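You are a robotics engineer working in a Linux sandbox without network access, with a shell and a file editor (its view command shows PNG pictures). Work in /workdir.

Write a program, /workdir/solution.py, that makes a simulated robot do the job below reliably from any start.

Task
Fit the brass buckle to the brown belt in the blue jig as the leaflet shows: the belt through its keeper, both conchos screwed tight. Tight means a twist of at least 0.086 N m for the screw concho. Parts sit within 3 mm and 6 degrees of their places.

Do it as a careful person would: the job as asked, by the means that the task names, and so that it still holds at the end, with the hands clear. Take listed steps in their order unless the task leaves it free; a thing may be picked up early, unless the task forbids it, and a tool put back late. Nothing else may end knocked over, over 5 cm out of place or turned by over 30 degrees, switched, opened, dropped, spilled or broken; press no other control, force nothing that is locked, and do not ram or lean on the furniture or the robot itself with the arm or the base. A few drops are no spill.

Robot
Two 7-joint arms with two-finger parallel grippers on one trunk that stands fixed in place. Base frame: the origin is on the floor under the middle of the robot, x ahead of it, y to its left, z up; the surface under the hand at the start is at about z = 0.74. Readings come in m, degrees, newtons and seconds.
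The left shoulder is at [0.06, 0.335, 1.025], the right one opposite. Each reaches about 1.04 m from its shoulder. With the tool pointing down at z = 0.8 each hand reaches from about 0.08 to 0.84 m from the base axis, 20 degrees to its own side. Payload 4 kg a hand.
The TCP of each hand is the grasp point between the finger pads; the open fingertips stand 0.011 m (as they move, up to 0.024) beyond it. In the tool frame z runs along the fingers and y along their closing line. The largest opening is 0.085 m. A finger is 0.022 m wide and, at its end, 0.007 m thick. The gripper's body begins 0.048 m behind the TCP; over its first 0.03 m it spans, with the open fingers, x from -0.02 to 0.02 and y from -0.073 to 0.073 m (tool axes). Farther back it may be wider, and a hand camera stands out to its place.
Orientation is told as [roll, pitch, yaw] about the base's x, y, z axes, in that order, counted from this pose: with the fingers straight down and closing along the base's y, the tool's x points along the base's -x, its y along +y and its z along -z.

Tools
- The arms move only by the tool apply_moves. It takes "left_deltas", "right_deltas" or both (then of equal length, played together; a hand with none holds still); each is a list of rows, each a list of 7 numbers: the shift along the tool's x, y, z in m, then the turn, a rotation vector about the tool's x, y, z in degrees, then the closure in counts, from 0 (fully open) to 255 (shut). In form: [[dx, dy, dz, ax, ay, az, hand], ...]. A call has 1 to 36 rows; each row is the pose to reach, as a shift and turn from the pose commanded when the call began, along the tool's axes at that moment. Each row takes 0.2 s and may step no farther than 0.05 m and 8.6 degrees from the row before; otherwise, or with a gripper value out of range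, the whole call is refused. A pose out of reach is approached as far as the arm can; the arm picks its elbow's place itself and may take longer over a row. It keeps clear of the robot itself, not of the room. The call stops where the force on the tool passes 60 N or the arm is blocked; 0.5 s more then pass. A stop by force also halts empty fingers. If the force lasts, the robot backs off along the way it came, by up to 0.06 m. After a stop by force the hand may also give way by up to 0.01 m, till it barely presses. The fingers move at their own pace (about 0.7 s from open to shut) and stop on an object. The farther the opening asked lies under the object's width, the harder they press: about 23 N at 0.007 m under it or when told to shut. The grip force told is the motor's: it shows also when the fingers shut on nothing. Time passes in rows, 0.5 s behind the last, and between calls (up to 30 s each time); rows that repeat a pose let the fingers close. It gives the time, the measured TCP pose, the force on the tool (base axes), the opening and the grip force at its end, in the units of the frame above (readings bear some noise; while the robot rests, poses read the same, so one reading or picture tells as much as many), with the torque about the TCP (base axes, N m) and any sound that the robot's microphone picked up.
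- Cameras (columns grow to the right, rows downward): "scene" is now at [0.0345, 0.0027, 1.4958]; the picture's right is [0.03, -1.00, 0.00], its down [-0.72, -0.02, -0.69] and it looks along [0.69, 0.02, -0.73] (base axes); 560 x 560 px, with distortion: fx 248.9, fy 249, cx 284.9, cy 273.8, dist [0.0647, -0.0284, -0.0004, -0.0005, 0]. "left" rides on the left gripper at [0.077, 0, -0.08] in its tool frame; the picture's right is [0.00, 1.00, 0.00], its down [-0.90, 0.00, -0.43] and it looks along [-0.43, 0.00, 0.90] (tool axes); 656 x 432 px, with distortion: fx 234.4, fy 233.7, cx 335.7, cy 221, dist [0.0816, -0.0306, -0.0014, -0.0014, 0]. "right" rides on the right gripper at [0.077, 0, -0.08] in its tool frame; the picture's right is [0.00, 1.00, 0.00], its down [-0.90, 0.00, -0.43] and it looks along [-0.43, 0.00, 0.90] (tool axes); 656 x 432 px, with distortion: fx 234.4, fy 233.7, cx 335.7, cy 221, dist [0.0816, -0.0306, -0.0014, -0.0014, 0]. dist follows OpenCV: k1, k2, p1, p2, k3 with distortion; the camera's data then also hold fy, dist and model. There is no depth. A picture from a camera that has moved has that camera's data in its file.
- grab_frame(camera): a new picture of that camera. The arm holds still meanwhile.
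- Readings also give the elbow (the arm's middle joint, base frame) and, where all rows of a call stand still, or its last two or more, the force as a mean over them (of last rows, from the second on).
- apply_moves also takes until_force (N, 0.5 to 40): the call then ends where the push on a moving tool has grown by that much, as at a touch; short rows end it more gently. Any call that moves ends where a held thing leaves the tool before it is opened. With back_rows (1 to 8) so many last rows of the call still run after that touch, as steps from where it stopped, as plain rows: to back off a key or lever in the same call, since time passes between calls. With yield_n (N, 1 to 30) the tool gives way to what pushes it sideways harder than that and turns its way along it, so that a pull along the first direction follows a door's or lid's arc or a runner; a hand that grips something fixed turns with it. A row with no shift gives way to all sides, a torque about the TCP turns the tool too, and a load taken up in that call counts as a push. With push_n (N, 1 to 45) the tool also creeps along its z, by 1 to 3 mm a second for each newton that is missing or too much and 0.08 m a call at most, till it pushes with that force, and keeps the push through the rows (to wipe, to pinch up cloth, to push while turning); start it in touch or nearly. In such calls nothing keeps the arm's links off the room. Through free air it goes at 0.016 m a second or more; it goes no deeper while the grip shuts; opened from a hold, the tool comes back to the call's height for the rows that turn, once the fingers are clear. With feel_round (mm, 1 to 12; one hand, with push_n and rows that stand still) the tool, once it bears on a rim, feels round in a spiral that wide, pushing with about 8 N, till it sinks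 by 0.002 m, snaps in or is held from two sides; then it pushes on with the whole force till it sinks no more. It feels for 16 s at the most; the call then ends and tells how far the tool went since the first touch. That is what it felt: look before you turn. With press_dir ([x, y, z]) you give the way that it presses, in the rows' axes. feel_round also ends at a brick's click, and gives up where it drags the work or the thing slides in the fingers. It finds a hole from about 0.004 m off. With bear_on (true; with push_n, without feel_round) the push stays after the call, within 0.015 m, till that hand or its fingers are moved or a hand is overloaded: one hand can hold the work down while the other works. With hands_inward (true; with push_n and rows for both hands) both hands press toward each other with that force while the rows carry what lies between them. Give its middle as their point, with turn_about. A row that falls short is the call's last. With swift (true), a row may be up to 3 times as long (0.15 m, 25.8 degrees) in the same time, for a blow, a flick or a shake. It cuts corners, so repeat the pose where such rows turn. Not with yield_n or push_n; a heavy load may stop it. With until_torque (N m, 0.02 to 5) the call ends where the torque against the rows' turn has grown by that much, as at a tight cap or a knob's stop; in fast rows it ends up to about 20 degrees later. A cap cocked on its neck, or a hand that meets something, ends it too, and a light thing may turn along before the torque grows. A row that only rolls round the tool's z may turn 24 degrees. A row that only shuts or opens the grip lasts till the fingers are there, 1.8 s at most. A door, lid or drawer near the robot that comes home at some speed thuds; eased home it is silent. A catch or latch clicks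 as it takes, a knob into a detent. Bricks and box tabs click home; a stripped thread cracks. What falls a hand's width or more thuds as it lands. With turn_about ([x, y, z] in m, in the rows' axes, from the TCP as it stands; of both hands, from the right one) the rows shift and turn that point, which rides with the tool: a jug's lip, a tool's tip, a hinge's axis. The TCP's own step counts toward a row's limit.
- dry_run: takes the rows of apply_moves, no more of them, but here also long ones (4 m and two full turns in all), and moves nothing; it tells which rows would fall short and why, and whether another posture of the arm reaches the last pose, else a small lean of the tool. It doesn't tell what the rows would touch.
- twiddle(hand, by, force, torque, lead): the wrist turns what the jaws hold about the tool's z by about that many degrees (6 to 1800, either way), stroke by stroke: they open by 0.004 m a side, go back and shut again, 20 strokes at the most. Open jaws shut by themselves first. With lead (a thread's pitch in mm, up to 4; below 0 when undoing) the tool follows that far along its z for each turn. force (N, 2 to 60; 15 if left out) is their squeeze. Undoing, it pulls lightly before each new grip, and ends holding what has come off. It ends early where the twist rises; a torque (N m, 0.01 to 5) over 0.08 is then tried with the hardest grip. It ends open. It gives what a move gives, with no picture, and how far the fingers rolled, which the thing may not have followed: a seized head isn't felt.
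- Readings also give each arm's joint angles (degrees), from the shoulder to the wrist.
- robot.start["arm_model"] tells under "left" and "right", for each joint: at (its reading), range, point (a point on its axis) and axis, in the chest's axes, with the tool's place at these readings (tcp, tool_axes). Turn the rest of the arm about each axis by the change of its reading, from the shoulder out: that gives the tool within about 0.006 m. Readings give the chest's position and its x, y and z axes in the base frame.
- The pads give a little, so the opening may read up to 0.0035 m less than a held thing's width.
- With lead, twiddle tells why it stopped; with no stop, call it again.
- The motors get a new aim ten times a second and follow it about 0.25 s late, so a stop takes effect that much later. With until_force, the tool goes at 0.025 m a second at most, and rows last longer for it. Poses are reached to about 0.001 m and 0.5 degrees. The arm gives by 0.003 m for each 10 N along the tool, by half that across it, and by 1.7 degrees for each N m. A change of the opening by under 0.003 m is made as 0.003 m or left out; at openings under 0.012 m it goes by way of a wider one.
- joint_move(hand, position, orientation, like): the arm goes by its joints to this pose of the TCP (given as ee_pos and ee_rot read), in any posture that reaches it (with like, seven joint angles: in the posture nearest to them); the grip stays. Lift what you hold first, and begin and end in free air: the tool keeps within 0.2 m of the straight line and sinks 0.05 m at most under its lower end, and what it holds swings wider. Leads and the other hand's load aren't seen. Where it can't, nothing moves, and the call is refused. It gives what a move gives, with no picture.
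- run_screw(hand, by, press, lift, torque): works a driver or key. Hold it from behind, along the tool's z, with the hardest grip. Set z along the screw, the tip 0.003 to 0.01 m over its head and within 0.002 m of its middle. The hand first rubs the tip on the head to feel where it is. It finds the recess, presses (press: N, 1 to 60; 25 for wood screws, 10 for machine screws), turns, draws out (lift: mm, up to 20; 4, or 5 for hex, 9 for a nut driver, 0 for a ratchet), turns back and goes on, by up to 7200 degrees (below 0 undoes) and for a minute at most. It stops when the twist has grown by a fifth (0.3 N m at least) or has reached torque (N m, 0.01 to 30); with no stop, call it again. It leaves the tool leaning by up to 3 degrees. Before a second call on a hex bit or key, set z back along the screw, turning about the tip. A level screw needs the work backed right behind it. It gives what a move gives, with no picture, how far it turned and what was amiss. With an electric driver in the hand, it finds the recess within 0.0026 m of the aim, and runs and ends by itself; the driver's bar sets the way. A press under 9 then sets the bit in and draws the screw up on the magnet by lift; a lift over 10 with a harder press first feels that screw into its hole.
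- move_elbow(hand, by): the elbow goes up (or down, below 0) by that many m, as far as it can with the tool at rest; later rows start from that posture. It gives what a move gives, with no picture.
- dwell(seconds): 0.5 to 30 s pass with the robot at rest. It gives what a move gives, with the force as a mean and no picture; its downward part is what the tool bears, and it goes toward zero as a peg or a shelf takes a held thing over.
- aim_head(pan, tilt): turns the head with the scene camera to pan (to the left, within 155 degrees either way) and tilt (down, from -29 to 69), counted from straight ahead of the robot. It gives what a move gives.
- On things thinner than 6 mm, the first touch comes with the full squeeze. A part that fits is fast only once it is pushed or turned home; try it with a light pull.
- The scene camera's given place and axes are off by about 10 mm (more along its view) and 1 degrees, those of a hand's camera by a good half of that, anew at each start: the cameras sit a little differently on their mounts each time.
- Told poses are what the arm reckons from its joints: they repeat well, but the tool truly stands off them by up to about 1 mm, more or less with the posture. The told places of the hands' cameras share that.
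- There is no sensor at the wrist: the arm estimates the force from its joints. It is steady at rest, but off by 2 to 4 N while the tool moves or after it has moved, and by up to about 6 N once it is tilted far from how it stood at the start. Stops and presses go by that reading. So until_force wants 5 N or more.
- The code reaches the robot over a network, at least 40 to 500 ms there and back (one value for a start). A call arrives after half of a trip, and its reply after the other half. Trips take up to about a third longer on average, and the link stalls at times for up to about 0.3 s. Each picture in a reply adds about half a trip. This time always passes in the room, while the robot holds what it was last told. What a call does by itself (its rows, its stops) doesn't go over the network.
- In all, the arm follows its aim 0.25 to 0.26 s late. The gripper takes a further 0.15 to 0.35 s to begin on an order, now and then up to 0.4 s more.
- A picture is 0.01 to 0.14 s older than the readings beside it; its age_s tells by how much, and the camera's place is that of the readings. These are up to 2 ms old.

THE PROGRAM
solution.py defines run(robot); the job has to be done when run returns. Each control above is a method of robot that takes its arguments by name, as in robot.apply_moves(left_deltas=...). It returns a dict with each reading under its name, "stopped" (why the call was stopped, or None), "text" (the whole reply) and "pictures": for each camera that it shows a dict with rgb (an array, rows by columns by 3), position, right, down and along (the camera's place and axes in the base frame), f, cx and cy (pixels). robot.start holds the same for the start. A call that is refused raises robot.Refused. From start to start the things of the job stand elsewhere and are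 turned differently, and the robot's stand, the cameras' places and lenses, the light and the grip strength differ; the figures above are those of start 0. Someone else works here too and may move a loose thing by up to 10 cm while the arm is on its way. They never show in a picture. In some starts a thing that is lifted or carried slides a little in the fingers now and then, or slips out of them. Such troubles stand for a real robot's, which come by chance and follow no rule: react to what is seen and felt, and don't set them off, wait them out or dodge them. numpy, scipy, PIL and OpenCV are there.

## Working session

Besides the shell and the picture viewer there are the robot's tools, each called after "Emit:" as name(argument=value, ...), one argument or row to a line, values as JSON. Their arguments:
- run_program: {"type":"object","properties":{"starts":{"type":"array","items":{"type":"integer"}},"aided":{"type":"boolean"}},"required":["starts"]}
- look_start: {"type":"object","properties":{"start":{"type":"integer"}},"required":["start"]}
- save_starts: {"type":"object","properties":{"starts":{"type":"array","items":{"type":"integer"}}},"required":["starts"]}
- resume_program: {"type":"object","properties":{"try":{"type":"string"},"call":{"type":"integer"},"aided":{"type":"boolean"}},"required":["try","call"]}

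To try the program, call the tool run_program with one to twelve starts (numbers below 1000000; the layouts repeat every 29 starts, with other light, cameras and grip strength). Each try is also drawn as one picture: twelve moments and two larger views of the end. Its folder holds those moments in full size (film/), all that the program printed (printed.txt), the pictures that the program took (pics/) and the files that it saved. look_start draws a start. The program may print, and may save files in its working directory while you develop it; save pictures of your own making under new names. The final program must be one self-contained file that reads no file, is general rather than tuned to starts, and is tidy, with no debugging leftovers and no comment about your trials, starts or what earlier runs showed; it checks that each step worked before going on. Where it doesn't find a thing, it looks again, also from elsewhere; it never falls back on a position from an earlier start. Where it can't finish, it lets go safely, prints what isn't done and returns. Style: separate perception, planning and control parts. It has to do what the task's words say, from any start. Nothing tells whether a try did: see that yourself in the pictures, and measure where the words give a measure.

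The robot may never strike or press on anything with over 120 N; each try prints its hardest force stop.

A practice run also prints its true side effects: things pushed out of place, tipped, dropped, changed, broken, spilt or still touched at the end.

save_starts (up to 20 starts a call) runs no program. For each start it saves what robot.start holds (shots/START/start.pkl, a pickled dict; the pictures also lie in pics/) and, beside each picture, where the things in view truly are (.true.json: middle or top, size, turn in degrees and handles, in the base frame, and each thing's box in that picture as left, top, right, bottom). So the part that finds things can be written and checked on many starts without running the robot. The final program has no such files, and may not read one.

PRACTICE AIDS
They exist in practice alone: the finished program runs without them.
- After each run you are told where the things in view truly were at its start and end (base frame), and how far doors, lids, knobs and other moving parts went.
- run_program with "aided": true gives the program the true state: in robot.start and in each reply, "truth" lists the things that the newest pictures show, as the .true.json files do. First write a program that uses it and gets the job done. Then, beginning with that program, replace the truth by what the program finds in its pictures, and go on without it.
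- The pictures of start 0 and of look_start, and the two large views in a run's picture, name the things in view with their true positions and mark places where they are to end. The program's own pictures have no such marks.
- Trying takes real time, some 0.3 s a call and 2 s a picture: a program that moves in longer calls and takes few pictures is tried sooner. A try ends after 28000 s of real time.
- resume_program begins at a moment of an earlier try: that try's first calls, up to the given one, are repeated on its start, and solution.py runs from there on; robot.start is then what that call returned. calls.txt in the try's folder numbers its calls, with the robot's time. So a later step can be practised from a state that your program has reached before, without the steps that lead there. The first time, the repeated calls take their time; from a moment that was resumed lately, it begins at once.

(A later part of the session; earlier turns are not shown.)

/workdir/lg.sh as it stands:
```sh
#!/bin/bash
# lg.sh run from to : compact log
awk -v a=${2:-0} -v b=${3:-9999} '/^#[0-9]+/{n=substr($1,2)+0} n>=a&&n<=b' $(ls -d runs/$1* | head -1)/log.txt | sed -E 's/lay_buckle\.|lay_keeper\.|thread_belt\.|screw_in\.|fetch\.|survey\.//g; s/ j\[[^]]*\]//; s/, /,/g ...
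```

```bash
cd /workdir; cat src/f_plan.py
```

```text
# ============================================================== planning: reach and paths

SIDES = {"left": 1, "right": -1}
UPPER_ARM, FOREARM, HAND = 0.42, 0.3145, 0.3095
REACH = 0.725               # from the shoulder to the wrist, with the elbow still a little bent
CLEAR_HEIGHT = 105 * MM     # over all that stands on the table
FULL_OPENING = 85 * MM


def shoulder(side):
    return np.array([0.06, 0.33 * SIDES[side], 1.025])


def bearing(side, point):
    """The direction in which a point lies from a shoulder."""
    x, y, _ = point - shoulder(side)
    return np.degrees(np.arctan2(y, x))


def pointing(facing, pitch):
    """The tool with its fingers down and its camera facing a direction, the fingers pitched towards that side."""
    return turn("z", facing) @ turn("y", -pitch) @ turn("x", 180)


def stretch(side, tool):
    return apply(tool, (0, 0, -HAND)) - shoulder(side)


def wrist_angles(side, tool):
    """The wrist's bend and roll with the elbow up; without roll the camera faces away from the shoulder."""
    span = stretch(side, tool)
    length, along = np.linalg.norm(span), unit(span)
    slope = np.arccos(np.clip((FOREARM ** 2 + length ** 2 - UPPER_ARM ** 2) / (2 * FOREARM * length), -1, 1))
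    forearm = (np.cos(slope) * along + np.sin(slope) * unit(along * along[2] - (0, 0, 1))) @ tool[:3, :3]
    return np.degrees([np.arccos(forearm[2]), np.arctan2(forearm[1], forearm[0])])


def swivel(side, tool):
    """How far the camera faces aside from the direction in which the arm reaches out."""
    return wrap(heading(tool) - bearing(side, apply(tool, (0, 0, -HAND))))


def strain(side, tool):
    """Near 0 for an easy pose, more near the arm's limits, inf beyond them."""
    bend, roll = wrist_angles(side, tool)
    spare = np.array([(REACH - 4 * MM - np.linalg.norm(stretch(side, tool))) / 0.03,
                      (112 - bend) / 10, (bend - 12) / 15, (160 - abs(roll)) / 25])
    return np.inf if spare.min() < 0 else np.maximum(1 - spare, 0).sum() + abs(roll) / 400


def within_reach(side, tool):
    """The pose itself, or the nearest at its height that the arm reaches."""
    span = stretch(side, tool)
    share = np.sqrt(REACH ** 2 - span[2] ** 2) / np.linalg.norm(span[:2])
    return shift(*span[:2] * min(share - 1, 0)) @ tool


def unpitched(side, tool):
    """The pose, pitched back if need be, so that the wrist does not pass straight, where it would flip."""
    while tool[2, 0] > np.sin(np.radians(22)):
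        bend, roll = wrist_angles(side, tool)
        if bend > 20 and abs(roll) < abs(swivel(side, tool)) + 60:
            break
        tool = tool @ turn("y", -2)
    return tool


def viewpoint(side, spot, facing, back=45 * MM, aside=0.0, distance=0.135):
    """A pose from which the hand's camera has a spot in full view."""
    return within_reach(side, pose(spot) @ pointing(facing, 20) @ shift(-back, aside, -distance))


def line(start, goal, stride, swing=7.0, about=0.0):
    """Poses to a goal, a stride and a swing apart at most; the tool spins the way that is nearest to about."""
    flip = turn("x", 180)
    first, last = (Rotation.from_matrix((end @ flip)[:3, :3]).as_euler("ZYX", degrees=True) for end in (start, goal))
    change = wrap(last - first - (about, 0, 0)) + (about, 0, 0)
    span = goal[:3, 3] - start[:3, 3]
    count = max(1, int(np.ceil(max(np.linalg.norm(span) / stride, np.linalg.norm(change) / swing))))
    return [pose(start[:3, 3] + share * span,
                 Rotation.from_euler("ZYX", first + share * change, degrees=True).as_matrix()) @ flip
            for share in np.arange(1, count + 1) / count]


def hand_bodies(tool, opening, load=None):
    """The gripper, its camera, and the load (a body in the tool's frame) if it holds one."""
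    bodies = [Body(hand_shape(round(min(opening, FULL_OPENING) / MM)), tool), Body(CAMERA, tool)]
    return bodies + ([Body(load.shape, tool @ load.pose)] if load else [])


def headroom(bodies):
    return min(body.corners[:, 2].min() for body in bodies) - TABLE


def raised(tool, height, opening, load=None):
    """The pose, lifted if need be till the hand and its load are at a height over the table."""
    return shift(z=max(height - headroom(hand_bodies(tool, opening, load)), 0.0)) @ tool


def backed_off(tool, height):
    """The pose moved up by a height, square to the line on which the fingers close."""
    way = np.array([0, 0, 1]) - tool[2, 1] * tool[:3, 1]
    return pose(way * height / way[2]) @ tool


def gap(first, second):
    """A lower bound of the distance between two bodies; below 0 where they overlap."""
    apart = np.linalg.norm(first.middle - second.middle) - first.shape.radius - second.shape.radius
    if apart > 0.02:
        return apart
    gaps = [0.02]
    for solid, other in ((first, second), (second, first)):
        points = apply(inverse(solid.pose), other.points)
        points = points[(np.abs(points - solid.shape.middle) < np.ptp(solid.shape.corners, axis=0) / 2 + 0.02).all(1)]
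        gaps += [(points @ prism.normals.T - prism.offsets).max(1).min(initial=1.0) for prism in solid.shape.prisms]
    return min(gaps)


@dataclass
class Surroundings:
    """What the hand must not run into."""
    bodies: list
    clutter: Clutter

    def gap(self, moving):
        return min((gap(first, second) for first in moving for second in self.bodies), default=1.0)

    def room(self, moving):
        points = np.vstack([body.points for body in moving])
        return self.clutter.room(points[points[:, 2] < TABLE + 85 * MM])

    def leave_free(self, body):
        """Whether there is room for the open fingers all round a body on the table."""
        return self.room([body]) > 40 * MM and all(
            self.gap([Body(body.shape, shift(*step) @ body.pose)]) > 15 * MM for step in circle(30 * MM, sides=4))


def route(side, start, roll, goal, opening, load, surroundings, low):
    """Poses up, across and down to a goal; over everything or, as suits a load that may fall, as low as is clear."""
    now = swivel(side, start)
    about = swivel(side, goal) - (now if abs(now) < 120 else roll + wrap(now - roll))
    stride = 0.022 if load else 0.04
    for height, bow in [*(product((40 * MM, 75 * MM), (0, 0.06, 0.1)) if low else ()), (CLEAR_HEIGHT, 0)]:
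        first, last = (within_reach(side, raised(end, height, opening, load)) for end in (start, goal))
        across = [first, *line(first, last, stride, 6.0, about)]
        across = [shift(-bow * np.sin(np.pi * share)) @ tool
                  for share, tool in zip(np.linspace(0, 1, len(across)), across)]
        across = [within_reach(side, raised(unpitched(side, tool), height, opening, load)) for tool in across]
        hands = (hand_bodies(tool, opening, load) for tool in across)
        if not low or all(surroundings.room(hand) > 10 * MM and surroundings.gap(hand) > 8 * MM for hand in hands):
            break
    corners = [first, *across, last]
    level = [tool for leg in zip(corners, corners[1:]) for tool in line(*leg, 1.15 * stride, 7.5)]
    return line(start, first, 0.02) + level + line(last, goal, 0.015)


# ============================================================== planning: the parts and how they can be held

@dataclass(eq=False)
class Grip:
    """The tool's pose in a part's frame, the width between the pads there, and how awkward that hold is."""
    tool: np.ndarray
    width: float
    cost: float


def grips(centre, floor, width, facing, pitches, cost=0.0):
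    """Holds round a point of a part's x axis, the pads' lowest corners at a floor (all mm); the first is best."""
    holds = []
    for pitch in pitches:
        lean = np.sin(np.radians(pitch))
        tips = shift(centre * MM, 0, (floor + 11 * abs(lean)) * MM) @ turn("z", facing) @ shift(14 * lean * MM)
        tool = tips @ pointing(0, pitch) @ shift(z=-tip_length(width * MM))
        holds.append(Grip(tool, width * MM, cost + abs(pitch - pitches[0]) / 20))
    return holds


def grips_round(centre, frame, width, depths, cost=0.0):
    """Holds from all round the y axis of a frame, the fingertips at depths beyond a centre (all mm)."""
    return [Grip(pose(np.array(centre) * MM) @ frame @ pointing(facing, pitch)
                 @ shift(z=depth * MM - tip_length(width * MM)), width * MM, cost + 0.3 * rank)
            for rank, depth in enumerate(depths) for facing in (0, 180) for pitch in range(-180, 180, 9)]


def attitudes(step, period, rolls, pitches):
    return [turn("z", yaw) @ turn("y", pitch) @ turn("x", roll)
            for yaw, pitch, roll in product(range(0, period, step), pitches, rolls)]


@dataclass(eq=False)
class Part:
    """A loose part."""
    name: str
    shape: Shape
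    period: int         # the turn on the table after which it looks the same,
    twins: list         # and all the moves in its own frame after which it does
    rests: list         # the attitudes in which it lies on the table, the most welcome first,
    tumbles: list       # and those from which the search for any other begins
    grips: list         # the holds for putting it into the jig,
    shifts: list        # and those that serve only to lay it down anew
    track: list         # its way into its place, in the jig's frame
    play: tuple         # how far (mm) it may be seen off that place

    def is_home(self, local):
        corners, home = self.shape.prisms[0].corners, self.track[-1]
        if self.shape is CONCHO:
            return tilt(local) < 12 and (np.abs(local[:3, 3] - home[:3, 3]) < np.array(self.play) * MM).all()
        return any((np.abs(apply(local @ twin, corners) - apply(home, corners)) < np.array(self.play) * MM).all()
                   for twin in self.twins)

    def lying(self, rest, spot, angle):
        """The part on the table in an attitude, with its middle over a spot."""
        body = Body(self.shape, turn("z", angle) @ rest)
        return Body(self.shape, shift(*spot[:2] - body.middle[:2], -headroom([body])) @ body.pose)

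    def at_rest(self, seen):
        """A pose that is close to one in which the part lies on the bare table, made exact; else None."""
        seen = Body(self.shape, seen)
        for rest, twin in product(self.rests, self.twins):
            body = self.lying(rest, seen.middle, heading(seen.pose @ twin @ inverse(rest)))
            if np.linalg.norm(body.corners - apply(seen.pose @ twin, self.shape.corners), axis=1).max() < 4.5 * MM:
                return body.pose
        return None


def belt_at(tip, height, slope=0.0):
    """The belt in the jig's frame with its tip at a place and height (mm) and its coil raised by a slope."""
    return shift(tip * MM, 0, height * MM) @ turn("y", -slope) @ inverse(pose(BELT_TIP))


THREAD = 0.8 * MM           # a concho's way in for each turn
BED = 24 * MM               # the height in the jig at which the belt slides
SEAT = 28 * MM              # the belt's top in the jig, on which a concho's head comes to bear
RUN = 3 * MM                # a concho's way from where its thread catches to its seat

UPRIGHT = np.eye(4)
PITCHES = (12, 20, 28, 36, 44, 0, -12)
CONCHO_PITCHES = (10, 14, 18, 22, 26, 30)
THE_BUCKLE = Part(
    "buckle", BUCKLE, 360, [UPRIGHT], [UPRIGHT], attitudes(15, 360, (0, 30, -30), (0, 20, -20)),
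    grips(-36, 1, 46, 0, PITCHES) + grips(-36, 1, 46, 180, PITCHES, 0.6),
    grips_round((-43, 0, 4), UPRIGHT, 46, (2.5, 0), 0.5) + grips_round((0, 0, 2), UPRIGHT, 20, (4, 1), 1.0),
    [shift(-51.4 * MM, 0, 20 * MM)], (1.5, 1.7, 2.5))
THE_KEEPER = Part(
    "keeper", KEEPER, 180, [UPRIGHT] + [Body(KEEPER, UPRIGHT).turned(turn(axis, 180)).pose for axis in "zxy"],
    [UPRIGHT, turn("y", 90)], attitudes(20, 180, (0, 25, -25, 55, -55), range(0, 180, 30)),
    grips(0, 7.6, 38.6, 0, PITCHES) + grips(0, 6.5, 12, 90, PITCHES[:4], 1.8),
    [grip for frame, width, cost in ((UPRIGHT, 38.6, 0), (turn("z", 90), 12, 0.5), (turn("x", 90), 14.2, 0.5))
     for grip in grips_round((0, 0, 7.1), frame, width, (4, 0), cost)],
    [shift(38.4 * MM, 0, 21 * MM)], (2.4, 2.5, 2.5))
THE_BELT = Part(
    "belt", BELT, 360, [UPRIGHT], [UPRIGHT, turn("x", 90), turn("x", -90)],
    attitudes(12, 360, (0, 40, -40, 90, -90), (0, 20, -20)), grips(68, 17.7, 32, 180, (40, 33, 47)),
    grips_round((67, 0, 34), UPRIGHT, 32, (12,)) + [
        grip for angle in (0, 45, 90) for grip in grips_round(
            (67, 0, 34), turn("y", angle) @ turn("z", 90), 64.5, (9, 0), 0.5 + angle / 90)],
    [belt_at(56, 26.3, 4), belt_at(23, 25.6, 2), belt_at(-1, 25.3, 0.6), belt_at(-58, 24.6), belt_at(-70, 24)],
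    (2.5, 3.5, 2.8))
CONCHOS = tuple(Part(
    name, CONCHO, 360, [turn("z", spin) for spin in range(0, 360, 30)],
    [turn("y", lean) for lean in (37, 0, 90, 180)], attitudes(30, 360, (0,), (0, 37, 65, 90, 120, 150, 180)),
    grips(0, 1.2, 22, 0, CONCHO_PITCHES),
    grips_round((0, 0, 3.75), UPRIGHT, 22, (4.5, 1.5)) + grips_round((0, 0, 3.75), turn("x", 45), 21, (3,), 2.0),
    [shift(x * MM, 0, SEAT + RUN)], (3, 3.5, 4)) for name, x in (("first concho", -42), ("second concho", 2)))
PARTS = (THE_BUCKLE, THE_KEEPER, THE_BELT, *CONCHOS)


# ============================================================== planning: transfers

SPARES = (18 * MM, 12 * MM, 7 * MM)         # by how much the open fingers may stand wider than what they take
LEAST_GAP = 0.3 * MM


@dataclass(eq=False)
class Hold:
    """An arm that holds a part by a grip along a way of poses; drop is how far over them the table keeps it."""
    part: Part
    side: str
    grip: Grip
    way: list
    surroundings: Surroundings
    drop: float = 0.0

    @property
    def kind(self):
        return self.side, self.grip

    @cached_property
    def tools(self):
        return [shift(z=self.drop) @ where @ self.grip.tool for where in self.way]

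    @cached_property
    def cost(self):
        tool = self.tools[-1]
        straining = max(strain(self.side, other) for other in [*self.tools, shift(z=20 * MM) @ self.tools[0]])
        if straining == np.inf:
            return straining
        cramped = self.surroundings.room(hand_bodies(tool, self.grip.width + SPARES[0])) < 10 * MM
        leaning = (180 - tilt(tool)) / 120 + max(135 - tilt(tool), 0) / 20 + 3 * abs(tool[2, 1])
        camera_low = 6 * max(-tool[2, 0] - 0.4, 0)
        return straining + 1.5 * cramped + leaning + camera_low + self.drop / (2 * MM)

    @cached_property
    def opening(self):
        """The widest opening at which the fingers get there and shut without touching anything, or None."""
        def clear(tool, opening):
            return self.surroundings.gap(hand_bodies(tool, opening)) > LEAST_GAP

        width, ways = self.grip.width, [self.tools[-1], backed_off(self.tools[-1], 12 * MM)]
        fingers = hand_bodies(self.grip.tool, width + SPARES[-1])[0]
        if gap(fingers, Body(self.part.shape, UPRIGHT)) < 0 or not all(clear(tool, width) for tool in self.tools):
            return None
        return next((min(width + spare, FULL_OPENING) for spare in SPARES
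                     if all(clear(tool, width + spare) for tool in ways)), None)


def holds_along(part, way, choices, surroundings, drop=0.0, sides=SIDES):
    """The holds that an arm can reach, among some grips, for a part along a way of poses."""
    holds, tools = [], np.array([grip.tool for grip in choices])
    for twin in part.twins:
        turned = way[-1] @ twin @ tools
        camera, closing, fingers = turned[:, 2, :3].T
        for index in np.flatnonzero((camera > -0.6) & (np.abs(closing) < 0.65) & (fingers < -0.35)):
            grip = choices[index]
            needed = max(LEAST_GAP - headroom(hand_bodies(turned[index], grip.width)), 0.0)
            if needed <= drop:
                poses = [where @ twin for where in way]
                holds += [Hold(part, side, grip, poses, surroundings, needed) for side in sides]
    return [hold for hold in holds if hold.cost < np.inf]


def free_stops(part, jig, surroundings):
    """Poses at which a part can be laid on the table in easy reach, in all attitudes and directions, with a cost."""
    spots = grid(np.arange(0.45, 0.72, 0.03), np.arange(-0.2, 0.45, 0.03)).reshape(-1, 2)
    spots = sorted(spots, key=lambda spot: np.linalg.norm(spot - (0.55, jig[1, 3] / 2 + 0.05)))
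    for (rank, rest), angle in product(enumerate(part.rests), range(0, part.period, 30)):
        for spot in spots:
            body = part.lying(rest, spot, angle)
            if surroundings.leave_free(body):
                yield body.pose, 0.7 * rank
                break


def laying_costs(part, places, jig, surroundings):
    """For each hold in which a part can be laid on the table: the cost of all its way from there into the jig."""
    stops = [(holds_along(part, [stop], part.grips + part.shifts, surroundings, 4.5 * MM), cost)
             for stop, cost in free_stops(part, jig, surroundings)]
    costs = {}
    for _ in range(3):
        onward = {}
        for hold, cost in [*costs.items(), *places.items()]:
            onward[hold.kind] = min(onward.get(hold.kind, np.inf), cost)
        for holds, cost in stops:
            beyond = min((hold.cost + hold.grip.cost + onward.get(hold.kind, np.inf)
                          for hold in holds if not hold.drop), default=np.inf)
            costs.update({hold: 4 + cost + hold.cost + beyond for hold in holds})
    return costs


def best_pair(picks, puts):
    """The cheapest two holds of one kind, from two sets with their costs, that touch nothing; or None."""
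    kinds = {}
    for put, cost in puts.items():
        kinds.setdefault(put.kind, []).append((put, cost))
    pairs = [(cost + onward, pick, put) for pick, cost in picks.items() for put, onward in kinds.get(pick.kind, ())]
    return next(((pick, put) for cost, pick, put in sorted(pairs, key=score_of)
                 if cost < np.inf and pick.opening and put.opening), None)


@dataclass
class Transfer:
    """A hold in which a part is taken and the same where it is put: into the jig if final, else on the table."""
    pick: Hold
    put: Hold
    final: bool


def plan_transfer(part, start, direct, jig, surroundings, penalties):
    """The first move on a part's best way into the jig, by stops on the table unless direct will do; or None."""
    def picks(choices):
        return {hold: hold.cost + hold.grip.cost + penalties.get(hold.kind, 0)
                for hold in holds_along(part, [start], choices, surroundings)}

    track = [jig @ where for where in part.track]
    places = {hold: hold.cost for hold in holds_along(part, track, part.grips, surroundings)}
    pair = best_pair(picks(part.grips), places) if direct else None
    if pair:
        return Transfer(*pair, True)
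    places = {hold: cost for hold, cost in places.items() if hold.opening}
    pair = best_pair(picks(part.grips + part.shifts), laying_costs(part, places, jig, surroundings))
    return Transfer(*pair, False) if pair else None


def plan_laying(part, side, grip, jig, surroundings):
    """The hold in which an arm lays a part that it has by some grip on the table most easily, or None."""
    puts = [(hold.cost + cost, hold) for stop, cost in free_stops(part, jig, surroundings)
            for hold in holds_along(part, [stop], [grip], surroundings, 6 * MM, [side])]
    return next((hold for _, hold in sorted(puts, key=score_of) if hold.opening), None)


@dataclass
class Screwing:
    """Which arm turns a concho by which grip, and the directions between which the hand swings."""
    side: str
    grip: Grip
    first: float
    stroke: float


STROKES = (120, 110, 100, 90, 80, 70)


def plan_screwing(part, hole, side_at_work, surroundings):
    """The easiest way to turn a concho in a hole; None if there is none."""
    plans = []
    for side, (grip, stroke), aside in product(SIDES, zip(part.grips, STROKES), (0, 15, -15, 35, -35)):
        first = bearing(side, hole) + aside + stroke / 2
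        way = [pose(hole) @ turn("z", first - share * stroke) for share in (1, 0.5, 0)]
        hold = Hold(part, side, grip, way, surroundings)
        cost = hold.cost + grip.cost + abs(aside) / 100 + 0.5 * (side != side_at_work)
        plans.append((cost, hold, Screwing(side, grip, first, stroke)))
    return next((plan for cost, hold, plan in sorted(plans, key=score_of) if cost < np.inf and hold.opening), None)
```

```bash
cd /workdir; cat src/g_arm.py src/b_models.py; cat dbg.py mk.py
```

```text
# ============================================================== control: the arms

SHUT = 0.0
MOST_ROWS = 36
PARK_POSTURE = [-35, 15, 0, 95, 0, 68, 0]      # with the elbow up and the shoulder far from its ends


class Trouble(Exception):
    """A step did not work."""


class Shortfall(Trouble):
    """An arm did not get as far as it was told, though nothing stopped it."""


class Link:
    """The robot's calls, and its newest readings."""

    def __init__(self, robot):
        self.robot, self.readings = robot, dict(robot.start)

    def call(self, name, **arguments):
        try:
            reply = getattr(self.robot, name)(**arguments)
        except self.robot.Refused as refusal:
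            raise Trouble(f"{name} was refused: {refusal}") from refusal
        self.readings.update(reply)
        return reply

    def picture(self, camera):
        return View(self.call("grab_frame", camera=camera)["pictures"][camera])


class Arm:
    """One arm with its gripper and camera."""

    def __init__(self, link, side):
        self.link, self.side = link, side
        self.aim = self.pose            # the commanded pose, from which rows are counted
        self.jaw = self.opening         # the commanded opening
        self.load = None                # the held body, in the tool's frame
        self.mount = np.eye(4)          # the camera's true pose, seen from its told one
        self.parking = shift(0.40, 0.56 * SIDES[side], 1.0) @ pointing(35 * SIDES[side], 0)

    def _reading(self, name):
        return self.link.readings[f"{self.side}_{name}"]

    @property
    def pose(self):
        rotation = Rotation.from_euler("xyz", self._reading("ee_rot"), degrees=True).as_matrix()
        return pose(self._reading("ee_pos"), rotation) @ turn("y", 180)

    @property
    def opening(self):
        return max(self._reading("opening"), 0.0)

    @property
    def roll(self):
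        return -SIDES[self.side] * self._reading("joint angles")[6]

    @property
    def carried(self):
        return Body(self.load.shape, self.pose @ self.load.pose)

    def look(self):
        view = self.link.picture(self.side)
        view.pose = view.told @ self.mount
        view.screens = hand_bodies(self.pose, self.opening)[:1]
        return view

    def play(self, poses, jaws=None, **options):
        """Goes through poses, each with its opening; tells whether a touch that was asked for ended it."""
        steps = list(zip(poses, jaws or [self.jaw] * len(poses)))
        for first in range(0, len(steps), MOST_ROWS):
            rows = []
            for goal, self.jaw in steps[first:first + MOST_ROWS]:
                twist = to_twist(inverse(self.aim) @ goal)
                closure = np.clip(round(255 * (1 - self.jaw / FULL_OPENING)), 0, 255)
                rows.append([*twist[:3].tolist(), *np.degrees(twist[3:]).tolist(), int(closure)])
            stopped = self.link.call("apply_moves", **{f"{self.side}_deltas": rows}, **options)["stopped"]
            distance, angle = offset(goal, self.pose)
            if not stopped and distance < 5 * MM and angle < 3:
                # The commanded pose is not told, so the reckoning of it is drawn towards the readings.
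                self.aim = goal if options else goal @ from_twist(0.6 * to_twist(inverse(goal) @ self.pose))
                continue
            self.aim = self.pose
            if not stopped:
                raise Shortfall(f"the {self.side} arm fell short")
            if "as much as was asked" in stopped:
                return True
            raise Trouble(stopped)
        return False

    def move(self, goal, stride=6 * MM):
        self.play(line(self.aim, goal, stride, 3.0) + [goal])

    def rise(self, height):
        self.move(within_reach(self.side, shift(z=height) @ self.aim))

    def travel(self, goal, surroundings, low=False):
        if not self.load and self.wound_up():
            self.unwind()
        low = low or self.load is not None
        self.play(route(self.side, self.aim, self.roll, goal, self.opening, self.load, surroundings, low) + [goal])

    def feel(self, goal, force, beyond=0.0, stride=1 * MM):
        """Moves to a goal, or somewhat beyond it, till it meets something; gives how far short of the goal it got.

        The force reading jumps now and then, so an early touch counts only when it comes twice at one place."""
        way = unit(goal[:3, 3] - self.aim[:3, 3])
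        end, short = pose(beyond * way) @ goal, np.inf
        while True:
            touched = self.play(line(self.aim, end, stride, 1.0) + [end], until_force=force)
            before, short = short, (goal[:3, 3] - self.pose[:3, 3]) @ way
            if not touched or short < 0.8 * MM or before - short < 0.7 * MM:
                break
        lag = (self.aim[:3, 3] - self.pose[:3, 3]) @ way
        if lag > 1.5 * MM:
            self.move(pose(-lag * way) @ self.aim)
        return short

    def set_jaw(self, opening):
        if abs(opening - self.jaw) > 2 * MM:
            self.play([self.aim], [opening])

    def holds_something(self):
        return self.jaw == SHUT and self.opening > 5 * MM

    def let_go(self, spare=9 * MM):
        self.load = None
        self.set_jaw(min(self.opening + spare, FULL_OPENING))

    def wound_up(self):
        """Whether the shoulder has turned over or a joint of the wrist is near its end."""
        return (np.abs(self._reading("joint angles"))[[2, 4, 5, 6]] > (110, 168, 115, 168)).any()

    def unwind(self):
        """Rises well clear of the table and goes by the joints to the parking place, in an easy posture."""
        with suppress(Shortfall):
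            self.rise(max(1.0 - self.aim[2, 3], 0.0))
        angles = Rotation.from_matrix((self.parking @ turn("y", 180))[:3, :3]).as_euler("xyz", degrees=True)
        self.link.call("joint_move", hand=self.side, position=self.parking[:3, 3].tolist(),
                       orientation=angles.tolist(), like=PARK_POSTURE)
        self.aim = self.pose

    def park(self, surroundings):
        """Moves out to its own side, away from the other arm and from the head camera's view of the work."""
        if offset(self.pose, self.parking)[0] > 0.02:
            with suppress(Shortfall):
                self.travel(self.parking, surroundings)
        if offset(self.pose, self.parking)[0] > 0.02 or abs(self._reading("joint angles")[2]) > 70:
            self.unwind()

    def twiddle(self, by, torque):
        """Turns what stands between the open fingers a little; tells whether that took this torque."""
        reply = self.link.call("twiddle", hand=self.side, by=by, force=25, torque=torque, lead=THREAD / MM)
        self.aim, self.jaw = self.pose, self.opening
        return "rose to the torque" in reply["text"]


# ============================================================== the things and their sizes

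def jig_shape():
    """Origin on the table under the base's middle; x runs from the end stop towards the belt's coil."""
    prisms = [box((-135, 135), (-41.7, 41.7), (0, 13)),
              box((-131.3, 17.6), (-12.8, 12.8), (13, 19.6)),
              Prism([(-131.3, 19.6), (-120, 19.6), (-120, 23.4), (-122, 24.6), (-131.3, 24.6)], -12.8, 12.8, "y"),
              box((17.6, 31), (-11.6, 11.6), (13, 23.4)),
              box((31, 45.6), (-20.5, 20.5), (13, 19.6)),
              box((45.6, 130.2), (-23.8, 23.8), (13, 23.9))]
    for side in (1, -1):
        ledge = np.array([(10.7, 13), (27.8, 13), (27.8, 23.9), (11.6, 23.9), (10.7, 21.7)])
        rail = np.array([(-67.3, 16.8), (-67.3, 27.8), (29.4, 27.8), (29.4, 20.2), (18.1, 16.8)])
        slot_end = np.array([(20.5, 13), (27.8, 13), (27.8, 25.9), (21.3, 25.9), (20.5, 24.5)])
        prisms += [Prism(ledge * (side, 1), -67.3, 31, "x"), Prism(rail * (1, side), 23.9, 26.6),
                   Prism(slot_end * (side, 1), 32, 45, "x")]
        prisms += [Prism(circle(4, (x, side * 33.1), 12), 13, 13.3, stuff=STEEL) for x in (-125, 123)]
    return Shape(BLUE, prisms, spacing=2 * MM)


def holder_shape():
    screws = [Prism(circle(4, (side * 45, -side * 11), 12), 15.6, 16, stuff=STEEL) for side in (1, -1)]
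    return Shape(LEATHER, [box((-52, 52), (-19, 19), (0, 15.6)), *screws])


def buckle_shape():
    """Origin on the underside; x runs from the frame towards the tang's end."""
    prisms = [box((-18.7, 67.7), (-9.9, 9.9), (0, 3.6)), box((-24.1, -18.7), (-22.5, 22.5), (0, 8.1)),
              Prism([(-68, -17.9), (-68, 17.9), (-62.9, 22.5), (-62.9, -22.5)], 0, 8.1),
              box((-62.9, -24.1), (17.2, 22.5), (0, 8.1)), box((-62.9, -24.1), (-22.5, -17.2), (0, 8.1)),
              box((-68, -21), (-1, 1), (8.1, 11.2))]
    prisms += [Prism(circle(2.8, (x, 0), 10), -0.05, 3.65, stuff=DARK) for x in TANG_HOLES]
    return Shape(BRASS, prisms, spacing=1 * MM)


def keeper_shape():
    """Origin on the underside; the belt goes through along x."""
    bars = [box((-6, 6), (-19.1, 19.1), heights) for heights in ((0, 2), (12.2, 14.2))]
    ends = [box((-6, 6), sides, (2, 12.2)) for sides in ((17.1, 19.1), (-19.1, -17.1))]
    return Shape(BRASS, bars + ends, spacing=0.7 * MM, creases=False)


def belt_shape():
    """Origin on the underside; x runs from the tip towards the coil."""
    strap = [(-99.5, -13), (-99.5, 13), (-96.5, 16), (67, 16), (67, -16), (-96.5, -16)]
    holes = [Prism(circle(3.5, (x, 0), 10), -0.05, 3.85, stuff=UNKNOWN) for x in BELT_HOLES]
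    return Shape(LEATHER, [Prism(strap, 0, 3.8), Prism(circle(32, (67, 34), 36), -16, 16, "y"), *holes])


def concho_shape():
    """Origin under the head, whose side mirrors the table."""
    head = [Prism(circle(10.6), 7.48, 7.5), Prism(circle(10.65), 0.02, 7.48, stuff=WOOD), Prism(circle(10.6), 0, 0.02)]
    dome = [Prism(circle(7, sides=12), 7.5, 9.5), Prism(circle(3.5, sides=12), 9.5, 11)]
    return Shape(STEEL, [*head, *dome, Prism(circle(2.1, sides=12), -7, 0, stuff=UNKNOWN)], 1 * MM, creases=False)


def tip_length(opening):
    """How far the fingertips stand beyond the TCP: they swing forward as they shut."""
    return np.sqrt((57.1 * MM) ** 2 - (opening / 2 - 5.5 * MM) ** 2) - 32.5 * MM


@lru_cache(maxsize=None)
def hand_shape(opening_mm):
    """The gripper in the tool's frame: palm, wrist, camera, and each finger with its two links."""
    def link(start, end, half):
        span = unit(np.subtract(end, start)) * half
        across = span[::-1] * (1, -1)
        return np.array([start - span + across, start - span - across, end + span - across, end + span + across])

    face, tip = opening_mm / 2, tip_length(opening_mm * MM) / MM
    swing = np.radians(41.1) - np.arcsin((face - 4.9) / 57.1)
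    knuckle = np.array([30.6 + 31.7 * np.cos(swing - 0.12), -83.5 + 31.7 * np.sin(swing - 0.12)])
    pieces = [(np.array([(face, tip), (face + 7.5, tip), (face + 7.5, tip - 38), (face, tip - 38)]), 11),
              (np.array([(face + 7, tip - 9), (face + 11, tip - 12), (face + 20, tip - 40), (face + 30, tip - 47),
                         (face + 28, tip - 57), (face + 2, tip - 48)]), 11),
              (link((12.7, -77), (face + 7.8, tip - 45), 6.5), 19.5),
              (link(knuckle, (face + 25.3, tip - 51), 7), 14)]
    prisms = [Prism(outline * (side, 1), -half, half, "x") for outline, half in pieces for side in (1, -1)]
    prisms += [Prism([(-16, -66), (16, -66), (38, -90), (38, -140), (-38, -140), (-38, -90)], -42, 42, "y"),
               Prism(circle(55, sides=12), -300, -140)]
    return Shape(UNKNOWN, prisms, spacing=5 * MM)


TANG_HOLES = (9.8, 53.8)        # mm along the buckle
BELT_HOLES = (-71.8, -27.8)     # mm along the belt
BELT_TIP = (-99.5 * MM, 0, 0)
JIG, HOLDER, CONCHO = jig_shape(), holder_shape(), concho_shape()
BUCKLE, KEEPER, BELT = buckle_shape(), keeper_shape(), belt_shape()
CAMERA = Shape(UNKNOWN, [box((40, 105), (-25, 25), (-115, -68))], spacing=8 * MM)


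# ---- development layer
import pickle, sys, traceback, time
np.set_printoptions(suppress=True, linewidth=200)
_D = dict(n=0, pic=0, job=None)
_LOG = open('log.txt', 'w'); _print = print
def print(*a, **k):
    _print(*a, **k, file=_LOG, flush=True)
    s = ' '.join(map(str, a))
    if s.startswith(('!!!', 'Not done', 'The job', 'Traceback', '>>')): _print(s[:130] if s.startswith('!!!') else s)
_TN = {id(BUCKLE): 'brass buckle', id(KEEPER): 'belt keeper', id(BELT): 'drilled belt strap', id(CONCHO): 'screw concho'}
_SN = {id(BUCKLE): 'buckle', id(KEEPER): 'keeper', id(BELT): 'belt', id(CONCHO): 'concho', id(JIG): 'jig', id(HOLDER): 'holder'}
def _p(P): return f"{(P[:3,3]*1000).round(1).tolist()} h{heading(P):.1f} t{tilt(P):.1f}"
def _who():
    names = [f.name for f in traceback.extract_stack()[:-2] if hasattr(Job, f.name) and f.name != 'attempt' or hasattr(Arm, f.name)]
    return '.'.join(n for n in names if n not in ('run', 'play', '__init__'))
_call = Link.call
def _logged(self, name, **a):
    r = _call(self, name, **a); _D['n'] += 1
    if name == 'grab_frame':
        _D['last'] = r; return r
    side = a.get('hand') or ('left' if 'left_deltas' in a else 'right')
    g = lambda k: r.get(f'{side}_{k}')
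    extra = [l for l in r['text'].split('\n') if l and not l.startswith(('left_', 'right_', 'chest', 'head', 'clock', 'left joints', 'right joints'))]
    extra = [e.replace("the force on the tool changed by as much as was asked; the commanded pose now lies on the row's line, as far along as the tool got", 'force') for e in extra]
    print(f"#{_D['n']} {r['clock']:.0f}s {side[0]} {_who()} {(np.array(g('ee_pos'))*1000).round(1).tolist()} {g('ee_rot')} j{[round(x) for x in g('joint angles')]} F{g('ft_force')} o{g('opening')*1000:.1f}/{g('gripper_force'):.0f}", *extra)
    return r
Link.call = _logged
def _keep(view, cam, tool=None, opening=None):
    _D['pic'] += 1; view.n = _D['n']; job = _D['job']
    pic = dict(_D['last']['pictures'][cam])
    pickle.dump(dict(pic=pic, pose=view.pose, tool=tool, opening=opening, truth=_D['last'].get('truth'), world={k: b.pose for k, b in job.bench.bodies.items()},
                     load=None if job.arm.load is None else job.arm.load.pose), open(f"v{_D['n']:03d}.pkl", 'wb'))
    print(f"#{_D['n']} LOOK {cam} {_who()}")
_look = Arm.look
def _look2(self):
    v = _look(self); _keep(v, self.side, self.pose, self.opening); return v
Arm.look = _look2
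_over = Job.overview
def _over2(self, *a, **k):
    v = _over(self, *a, **k); _keep(v, 'scene'); return v
Job.overview = _over2
def _truth(shape, P):
    ts = [t for t in (_D.get('last') or {}).get('truth', []) or [] if t['name'] == _TN.get(id(shape))]
    if not ts: return ''
    t = min(ts, key=lambda t: np.linalg.norm(np.array(t['centre'][:2]) - P[:2, 3]))
    return f" | true {t['centre'][:2]} z{t['foot_top_z'][0]} h{t['yaw']} t{t.get('tilt')}"
_confirmed = confirmed
def confirmed(view, body, others, spread, *a, **k):
    least = k.pop('least', None)
    r = _confirmed(view, body, others, spread, *a, **({} if least is None else dict(least=least)), **k)
    f = r or fit(view, body, others, spread, *a[:2], **k)
    d, ang = offset(body.pose, f.pose)
    print(f"     {'fit ' if r else 'FAIL'} {_SN[id(body.shape)]} m{f.match:.2f} c{filling(view, Body(body.shape, f.pose), others):.2f} {_p(f.pose)} moved {d*1000:.1f}/{ang:.1f}{_truth(body.shape, f.pose)}")
    return r
_held = find_held
def find_held(view, shape, tool, in_hand, others):
    r = _held(view, shape, tool, in_hand, others); P = tool @ in_hand if r is None else r
    pads = tool @ shift(z=15 * MM); f = fit([view], Body(shape, tool @ in_hand), others, PINCHED, pads)
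    print(f"     {'FAIL' if r is None else 'held'} {_SN[id(shape)]} m{f.match:.2f}{'' if r is None or np.allclose(r, f.pose) else ' SLID'} {_p(P)} d{(to_twist(inverse(pads) @ P @ inverse(tool @ in_hand) @ pads) * [1e3, 1e3, 1e3, 57.3, 57.3, 57.3])[[0, 2, 4]].round(1).tolist()}{_truth(shape, P)}")
    return r
_feel = Arm.feel
def _feel2(self, *a, **k):
    r = _feel(self, *a, **k); print(f"     short {r*1000:.1f}"); return r
Arm.feel = _feel2
_tinit = Trouble.__init__
def _tinit2(self, m): _tinit(self, m); print(f"!!! TROUBLE at {_D['n']}: {m}")
Trouble.__init__ = _tinit2
_search = search
def search(view, evidence, shape, *a, **k):
    r = _search(view, evidence, shape, *a, **k)
    print('     search', _SN[id(shape)], *[f'{s:.2f} {_p(P)};' for s, P in r[:2]]); return r
_solve = solve_mount
def solve_mount(*a):
    r = _solve(*a); print('     mount', (to_twist(r[0]) * [1e3, 1e3, 1e3, 57.3, 57.3, 57.3]).round(2), _p(r[1]), round(r[2], 2)); return r
def _hold(h):
    t = h.tools[-1]
    return f"[{h.side[0]} f{heading(t):.0f} p{np.degrees(np.arcsin(t[2, 0])):.0f} r{np.degrees(np.arcsin(t[2, 1])):.0f} w{h.grip.width*1e3:.0f}/{h.opening*1e3:.0f} c{h.cost:.1f} d{h.drop*1e3:.0f} {_p(h.way[-1])}]"
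_plan = plan_transfer
def plan_transfer(part, *a):
    t0 = time.process_time(); t = _plan(part, *a)
    print('     plan', part.name, t and ('FINAL' if t.final else 'STAGE') + _hold(t.pick) + _hold(t.put), f'{time.process_time() - t0:.0f}s'); return t
_plans = plan_screwing
def plan_screwing(*a):
    t = _plans(*a)
    print('     plan screwing', t and (t.side, round(np.degrees(np.arcsin(t.grip.tool[2, 0]))), round(t.first), t.stroke)); return t
_fc = find_concho
def find_concho(*a):
    r = _fc(*a); print('     tumbled concho', 'None' if r is None else _p(r) + _truth(CONCHO, r)); return r
_fa = find_again
def find_again(view, body, others):
    r = _fa(view, body, others); print('     again', 'None' if r is None else _p(r) + _truth(body.shape, r)); return r
_leads = Job.leads
def _leads2(self, *a):
    r = _leads(self, *a); print('     leads', [(round(float(s), 2), (p[:2] * 1e3).round().tolist()) for s, p in r[:4]]); return r
Job.leads = _leads2
_next = Job.next_step
def _next2(self):
    b = self.bench
    pickle.dump(dict(world={k: (_SN[id(x.shape)], x.pose) for k, x in b.bodies.items()}, vague=b.vague, mounts={s: a.mount for s, a in self.arms.items()}, side=self.arm.side,
                     tight={p.name for p in self.tight}, doubt=self.in_doubt, troubled=self.troubled, held=self.held and self.held.name, hold=self.seated, load=self.arm.load and (_SN[id(self.arm.load.shape)], self.arm.load.pose), jaw=self.arm.jaw, clutter=None if b.clutter is None else b.clutter.distances.astype(np.float16)), open(f"state{_D['n']:03d}.pkl", 'wb'))
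    step = _next(self)
    print(f"=== STEP after call {_D['n']}:", getattr(getattr(step, 'func', step), '__name__', None), *[p.name for p in getattr(step, 'args', ())])
    return step
Job.next_step = _next2
RESUME = None
def _start(robot):
    if 'left_joint angles' not in robot.start: robot.start.update(robot.dwell(seconds=0.5))
    job = _D['job'] = Job(robot); b = job.bench
    if RESUME:
        s = pickle.loads(RESUME); shapes = dict(buckle=BUCKLE, keeper=KEEPER, belt=BELT, concho=CONCHO, jig=JIG, holder=HOLDER); parts = {p.name: p for p in PARTS}
        b.bodies = {k: Body(shapes[n], from_twist(to_twist(P))) for k, (n, P) in s['world'].items()}
        b.vague = s.get('vague', {k for k in ('buckle', 'keeper', 'belt') if k in b.bodies and b[k].pose[2, 3] < 0.75} | ({'holder'} if 'first concho' not in b.bodies and 'second concho' not in b.bodies else set()))
        for side, m in s['mounts'].items(): job.arms[side].mount = m
        job.arm = job.arms[s['side']]; job.tight = {parts[n] for n in s['tight']}; _D['n'] = s['n']
        job.in_doubt, job.held = s.get('doubt', False), parts.get(s.get('held')); job.troubled = s.get('troubled', job.in_doubt); job.arm.jaw = s.get('jaw', job.arm.jaw)
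        job.seated = s.get('hold')
        if s.get('load'): job.arm.load = Body(shapes[s['load'][0]], s['load'][1])
        b.clutter = Clutter.__new__(Clutter); b.clutter.distances = s['clutter'].astype(float)
    return job
def run(robot):
    try:
        _start(robot).run()
    except Exception:
        print(traceback.format_exc()[-900:])
"mk.py final | dev [runs/X call]"
import sys,glob,pickle,zlib
src=''.join(open(f).read() for f in sorted(glob.glob('/workdir/src/[a-y]_*.py')))
if sys.argv[1]!='final':
    d=open('/workdir/dbg.py').read()
    if len(sys.argv)>3:
        s=pickle.load(open(f'/workdir/{sys.argv[2]}/state{int(sys.argv[3]):03d}.pkl','rb')); s['n']=int(sys.argv[3])
        d=d.replace("RESUME = None","import zlib\nRESUME = zlib.decompress(%r)"%zlib.compress(pickle.dumps(s)))
    src+=d
    if sys.argv[1]=='exp': src+=open('/workdir/exp.py').read()
open('/workdir/solution.py','w').write(src); compile(src,'solution.py','exec')
```

```bash
cd /workdir; W=230 ./lg.sh 023_start4 135 200 | cut -c1-230 | head -90
```

```text
     fit  jig m0.99 c0.84 [704.1,-0.4,739.7] h-89.8 t0.2 moved 0.8/0.1
     fit  buckle m0.86 c0.86 [704.2,51.3,759.6] h-89.8 t0.1 moved 0.1/0.2 | true [0.705,0.052] z0.76 h-90.0 t0
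     fit  keeper m0.84 c0.92 [704.1,-38.6,760.8] h-89.9 t0.1 moved 0.5/0.3 | true [0.705,-0.038] z0.761 h-90.0 t0
     fit  belt m0.99 c0.92 [704.2,-30.4,763.6] h-89.8 t0.2 moved 0.4/0.2 | true [0.705,-0.029] z0.764 h-90.0 t0
=== STEP after call 135: move_on first concho
     plan first concho FINAL[r f0 p10 r-0 w22/40 c0.1 d0 [703.5,-214.6,756.1] h0.2 t0.0][r f30 p10 r0 w22/40 c0.3 d0 [704.1,41.7,770.6] h30.2 t0.2] 0s
#137 326s r move_on.pick.travel [700.8,-215.0,806.1] [0.0,9.7,-179.8] F[1.1,-1.6,0.4] o39.6/0
     fit  holder m0.76 c0.82 [704.1,-241.0,740.5] h90.3 t0.3 moved 0.7/0.3
     fit  concho m1.00 c0.96 [704.3,-214.6,756.4] h0.3 t0.3 moved 0.6/0.0 | true [0.705,-0.214] z0.749 h-90.0 t0
     again [704.3,-214.6,756.4] h0.3 t0.3 | true [0.705,-0.214] z0.749 h-90.0 t0
#139 328s r move_on.pick.move [702.1,-214.1,806.4] [0.4,10.3,-179.7] F[-1.3,-2.6,-1.7] o39.6/0
#140 331s r move_on.pick.feel [702.2,-214.8,783.2] [0.5,10.2,-179.7] F[-0.7,-0.6,0.3] o39.6/0
     short -0.3
#142 334s r move_on.set_concho.carry.move [702.4,-215.0,802.1] [-0.1,10.2,-179.8] F[-0.1,-0.5,-1.7] o22.0/26
#143 339s r move_on.set_concho.carry.travel [702.4,41.0,815.8] [0.3,9.9,-149.9] F[1.0,-1.1,0.5] o22.0/27
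     held concho m0.70 [704.3,41.8,788.3] h30.0 t0.6 d[0.5,0.1,-0.3] | true [0.705,0.042] z0.781 h-60.0 t0
     fit  jig m0.93 c0.84 [704.9,-0.5,740.1] h-89.8 t0.2 moved 0.9/0.2
#145 343s r move_on.set_concho.line_up.move [703.5,40.8,805.9] [-0.2,10.0,-149.6] F[-0.7,-1.8,0.3] o22.0/27
     held concho m0.87 [705.1,42.0,778.4] h30.4 t0.5 d[0.3,0.1,-0.3] | true [0.705,0.042] z0.771 h-60.0 t0
     fit  jig m0.92 c0.85 [705.0,-0.3,740.1] h-89.8 t0.2 moved 0.2/0.1
#147 346s r move_on.set_concho.line_up.move [702.6,40.2,805.3] [0.7,10.7,-149.5] F[-1.0,-0.7,-1.4] o22.0/27
#148 349s r move_on.set_concho.sink.touch_down.feel [702.4,40.1,798.1] [0.4,10.6,-149.6] F[0.4,-0.3,1.2] o22.0/27 stopped in row 12 (right hand): force
     short -0.7
#150 352s r move_on.rise.move [702.1,40.3,832.8] [0.4,10.6,-149.6] F[1.6,-2.0,0.1] o31.6/0
     fit  jig m0.94 c0.85 [705.0,-0.6,739.9] h-89.9 t0.1 moved 0.3/0.2
     fit  concho m1.00 c0.99 [704.8,41.2,770.9] h29.7 t0.0 moved 0.4/0.5 | true [0.705,0.042] z0.763 h-60.0 t0
=== STEP after call 151: turn_tight first concho
     plan screwing ('right',18,80,100)
#152 357s r turn_tight.travel [704.5,38.4,819.1] [-0.1,17.8,-100.5] F[0.3,-0.8,-1.3] o31.6/0
     fit  jig m0.85 c0.71 [705.1,-0.1,739.8] h-89.8 t0.2 moved 0.5/0.1
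#154 359s r turn_tight.move [704.8,38.0,813.0] [-0.1,17.8,-100.0] F[0.5,1.1,0.6] o31.6/0
#155 361s r turn_tight.feel [704.9,38.9,799.0] [0.1,18.1,-99.9] F[-0.2,-2.4,0.2] o31.6/0
     short 0.4
#156 364s r turn_tight [705.7,37.8,805.6] [0.3,18.4,-123.5] F[-1.1,-1.2,-0.5] o0.0/22 stopped in row 5 (right hand): the held thing left the tool; the commanded pose is now the measured one
!!! TROUBLE at 156: stopped in row 5 (right hand): the held thing left the tool; the commanded pose is now the measured one
stopped in row 5 (right hand): the held thing left the tool; the commanded pose is now the measured one
=== STEP after call 156: recover
#157 366s r recover.free_hand.rise.move [706.1,38.4,835.5] [0.3,18.5,-123.5] F[-1.2,-2.8,-1.5] o30.8/0
=== STEP after call 157: review
#159 370s r review.view_of.travel [627.1,-31.8,876.7] [-0.1,20.1,-152.2] F[0.6,-1.9,-0.8] o60.1/0
     fit  jig m0.98 c0.83 [704.2,-0.2,739.5] h-89.8 t0.1 moved 1.1/0.1
     fit  buckle m0.94 c0.88 [704.7,51.5,759.3] h-89.8 t0.1 moved 0.5/0.1 | true [0.706,0.052] z0.76 h-90.0 t0
     fit  keeper m0.87 c0.92 [704.3,-38.4,760.4] h-89.5 t0.0 moved 0.2/0.3 | true [0.705,-0.038] z0.761 h-90.0 t0
     fit  belt m0.96 c0.91 [704.6,-31.7,763.7] h-90.4 t0.2 moved 1.6/0.7 | true [0.705,-0.031] z0.764 h-90.0 t0
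=== STEP after call 160: turn_tight first concho
     plan screwing ('right',18,80,100)
#162 378s r turn_tight.travel [704.0,38.1,817.7] [-0.1,17.8,-100.1] F[-2.0,-2.3,-0.9] o30.8/0
     fit  jig m0.84 c0.71 [705.0,0.2,740.0] h-89.8 t0.1 moved 1.0/0.0
#164 380s r turn_tight.move [705.1,38.3,813.5] [-0.1,17.8,-100.1] F[-1.2,-0.7,0.4] o30.8/0
#165 382s r turn_tight.feel [705.2,38.9,799.0] [-0.1,17.8,-100.1] F[-0.4,0.9,-0.4] o30.8/0
     short 0.3
#166 384s r turn_tight [705.9,37.4,805.2] [0.1,18.4,-123.6] F[0.3,-1.1,-0.8] o0.0/21 stopped in row 5 (right hand): the held thing left the tool; the commanded pose is now the measured one
!!! TROUBLE at 166: stopped in row 5 (right hand): the held thing left the tool; the commanded pose is now the measured one
stopped in row 5 (right hand): the held thing left the tool; the commanded pose is now the measured one
=== STEP after call 166: recover
#167 386s r recover.free_hand.rise.move [705.9,37.5,834.9] [0.1,18.4,-123.6] F[0.8,-0.1,-2.8] o30.8/0
=== STEP after call 167: review
#169 391s r review.view_of.travel [626.4,-31.5,876.8] [0.0,20.0,-152.2] F[0.9,-2.0,-0.6] o60.1/0
     fit  jig m0.99 c0.83 [704.0,-0.2,739.6] h-89.8 t0.1 moved 1.1/0.0
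     fit  buckle m0.94 c0.86 [704.6,51.6,759.4] h-89.8 t0.1 moved 0.2/0.1 | true [0.706,0.052] z0.76 h-90.0 t0
     fit  keeper m0.86 c0.92 [704.1,-38.4,760.7] h-89.8 t0.1 moved 0.1/0.3 | true [0.705,-0.038] z0.761 h-90.0 t0
     fit  belt m0.98 c0.91 [704.5,-31.5,763.7] h-90.4 t0.2 moved 0.2/0.2 | true [0.705,-0.031] z0.764 h-90.0 t0
=== STEP after call 170: turn_tight first concho
     plan screwing ('right',18,80,100)
#172 398s r turn_tight.travel [704.6,38.7,818.1] [0.0,18.2,-100.1] F[-2.6,-0.8,-1.2] o30.8/0
     fit  jig m0.88 c0.70 [705.2,0.0,740.0] h-89.9 t0.1 moved 1.2/0.1
#174 400s r turn_tight.move [705.0,38.7,813.6] [0.0,18.2,-100.1] F[0.3,-1.0,-1.1] o30.8/0
#175 402s r turn_tight.feel [705.5,38.3,798.5] [0.1,17.6,-100.1] F[-1.2,-2.6,-0.3] o30.8/0
     short -0.2
#176 404s r turn_tight [706.3,37.5,805.4] [0.1,18.1,-123.3] F[-0.8,-1.4,-1.0] o0.0/22 stopped in row 5 (right hand): the held thing left the tool; the commanded pose is now the measured one
!!! TROUBLE at 176: stopped in row 5 (right hand): the held thing left the tool; the commanded pose is now the measured one
stopped in row 5 (right hand): the held thing left the tool; the commanded pose is now the measured one
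=== STEP after call 176: recover
#177 406s r recover.free_hand.rise.move [706.3,38.1,834.9] [0.1,18.2,-123.3] F[-1.2,-1.2,-2.2] o30.8/0
=== STEP after call 177: review
#179 411s r review.view_of.travel [626.8,-32.1,876.6] [-0.3,19.9,-152.4] F[-0.9,-1.3,-2.3] o60.1/0
     fit  jig m0.99 c0.82 [704.1,-0.3,739.9] h-89.8 t0.1 moved 1.1/0.1
     fit  buckle m0.96 c0.86 [704.7,51.5,759.7] h-89.9 t0.1 moved 0.1/0.1 | true [0.706,0.052] z0.76 h-90.0 t0
     fit  keeper m0.89 c0.92 [704.3,-38.5,760.8] h-89.8 t0.1 moved 0.1/0.1 | true [0.705,-0.038] z0.761 h-90.0 t0
     fit  belt m0.98 c0.91 [704.7,-31.6,763.9] h-90.4 t0.2 moved 0.0/0.2 | true [0.705,-0.031] z0.764 h-90.0 t0
=== STEP after call 180: turn_tight first concho
     plan screwing ('right',18,80,100)
#182 418s r turn_tight.travel [704.6,38.3,818.6] [0.2,18.0,-99.9] F[0.6,1.3,-1.8] o30.8/0
     fit  jig m0.85 c0.71 [705.2,0.1,739.8] h-89.9 t0.1 moved 1.1/0.1
#184 420s r turn_tight.move [705.7,38.8,813.4] [0.1,18.0,-99.9] F[0.3,-0.9,1.3] o30.8/0
#185 422s r turn_tight.feel [704.8,38.2,798.5] [0.1,18.0,-99.9] F[0.3,-0.4,-1.9] o30.8/0
     short -0.0
#186 425s r turn_tight [706.1,37.6,805.5] [0.1,18.3,-127.1] F[-2.3,-2.2,-0.5] o0.0/22 stopped in row 5 (right hand): the held thing left the tool; the commanded pose is now the measured one
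!!! TROUBLE at 186: stopped in row 5 (right hand): the held thing left the tool; the commanded pose is now the measured one
stopped in row 5 (right hand): the held thing left the tool; the commanded pose is now the measured one
```

```bash
cd /workdir; ls runs | tr '\n' ' '; echo; grep -il "crack" runs/*/printed.txt runs/*/log.txt 2>/dev/null; grep -ih "crack\|sound\|heard" runs/*/printed.txt runs/*/log.txt 2>/dev/null | sed 's/.*\(sound\|heard\)/\1/I' | cut -c1-100 | sort | uniq -c | sort -rn | head; ls runs/019*; cat sm.sh lg.sh
```

```text
002_start1 003_start0 004_start0 005_start1 006_start0 007_start0 008_start0 009_start0 010_start0 011_start0 012_start0 013_start0 014_start0 015_start0 016_start0 017_start0 018_start0 019_start0 020_start1 020_start2 020_start3 020_start4 021_start10 021_start5 021_start6 021_start7 021_start8 021_start9 022_start10 022_start11 022_start12 022_start13 022_start14 022_start15 022_start16 022_start8 023_start3 023_start4 
      1 heard: thud
calls.txt
film
film.png
log.txt
pics
printed.txt
solution.py
state139.pkl
state223.pkl
v142.pkl
v147.pkl
v149.pkl
v151.pkl
v153.pkl
v160.pkl
v164.pkl
v166.pkl
v168.pkl
v172.pkl
v174.pkl
v176.pkl
v178.pkl
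v180.pkl
v184.pkl
v186.pkl
v188.pkl
v190.pkl
v192.pkl
v196.pkl
v198.pkl
v200.pkl
v202.pkl
v206.pkl
v210.pkl
v214.pkl
v218.pkl
v222.pkl
#!/bin/bash
# sm.sh run... : summary
for r in "$@"; do for d in runs/${r}_*; do echo "== $d"; grep -E "TROUBLE|SLID|FAIL|plan |STEP|short -?[1-9]|Error|Not done|job is done|twiddle" $d/log.txt | sed -E 's/^#([0-9]+).*o[0-9.]+\/[0-9]+/#\1/; s/, /,/g; s/^ +//' | cut -c1-${W:-150}; done; done
#!/bin/bash
# lg.sh run from to : compact log
awk -v a=${2:-0} -v b=${3:-9999} '/^#[0-9]+/{n=substr($1,2)+0} n>=a&&n<=b' $(ls -d runs/$1* | head -1)/log.txt | sed -E 's/lay_buckle\.|lay_keeper\.|thread_belt\.|screw_in\.|fetch\.|survey\.//g; s/ j\[[^]]*\]//; s/, /,/g' | grep -v -E "LOOK${X:-|set_jaw}" | cut -c1-${W:-170}
```

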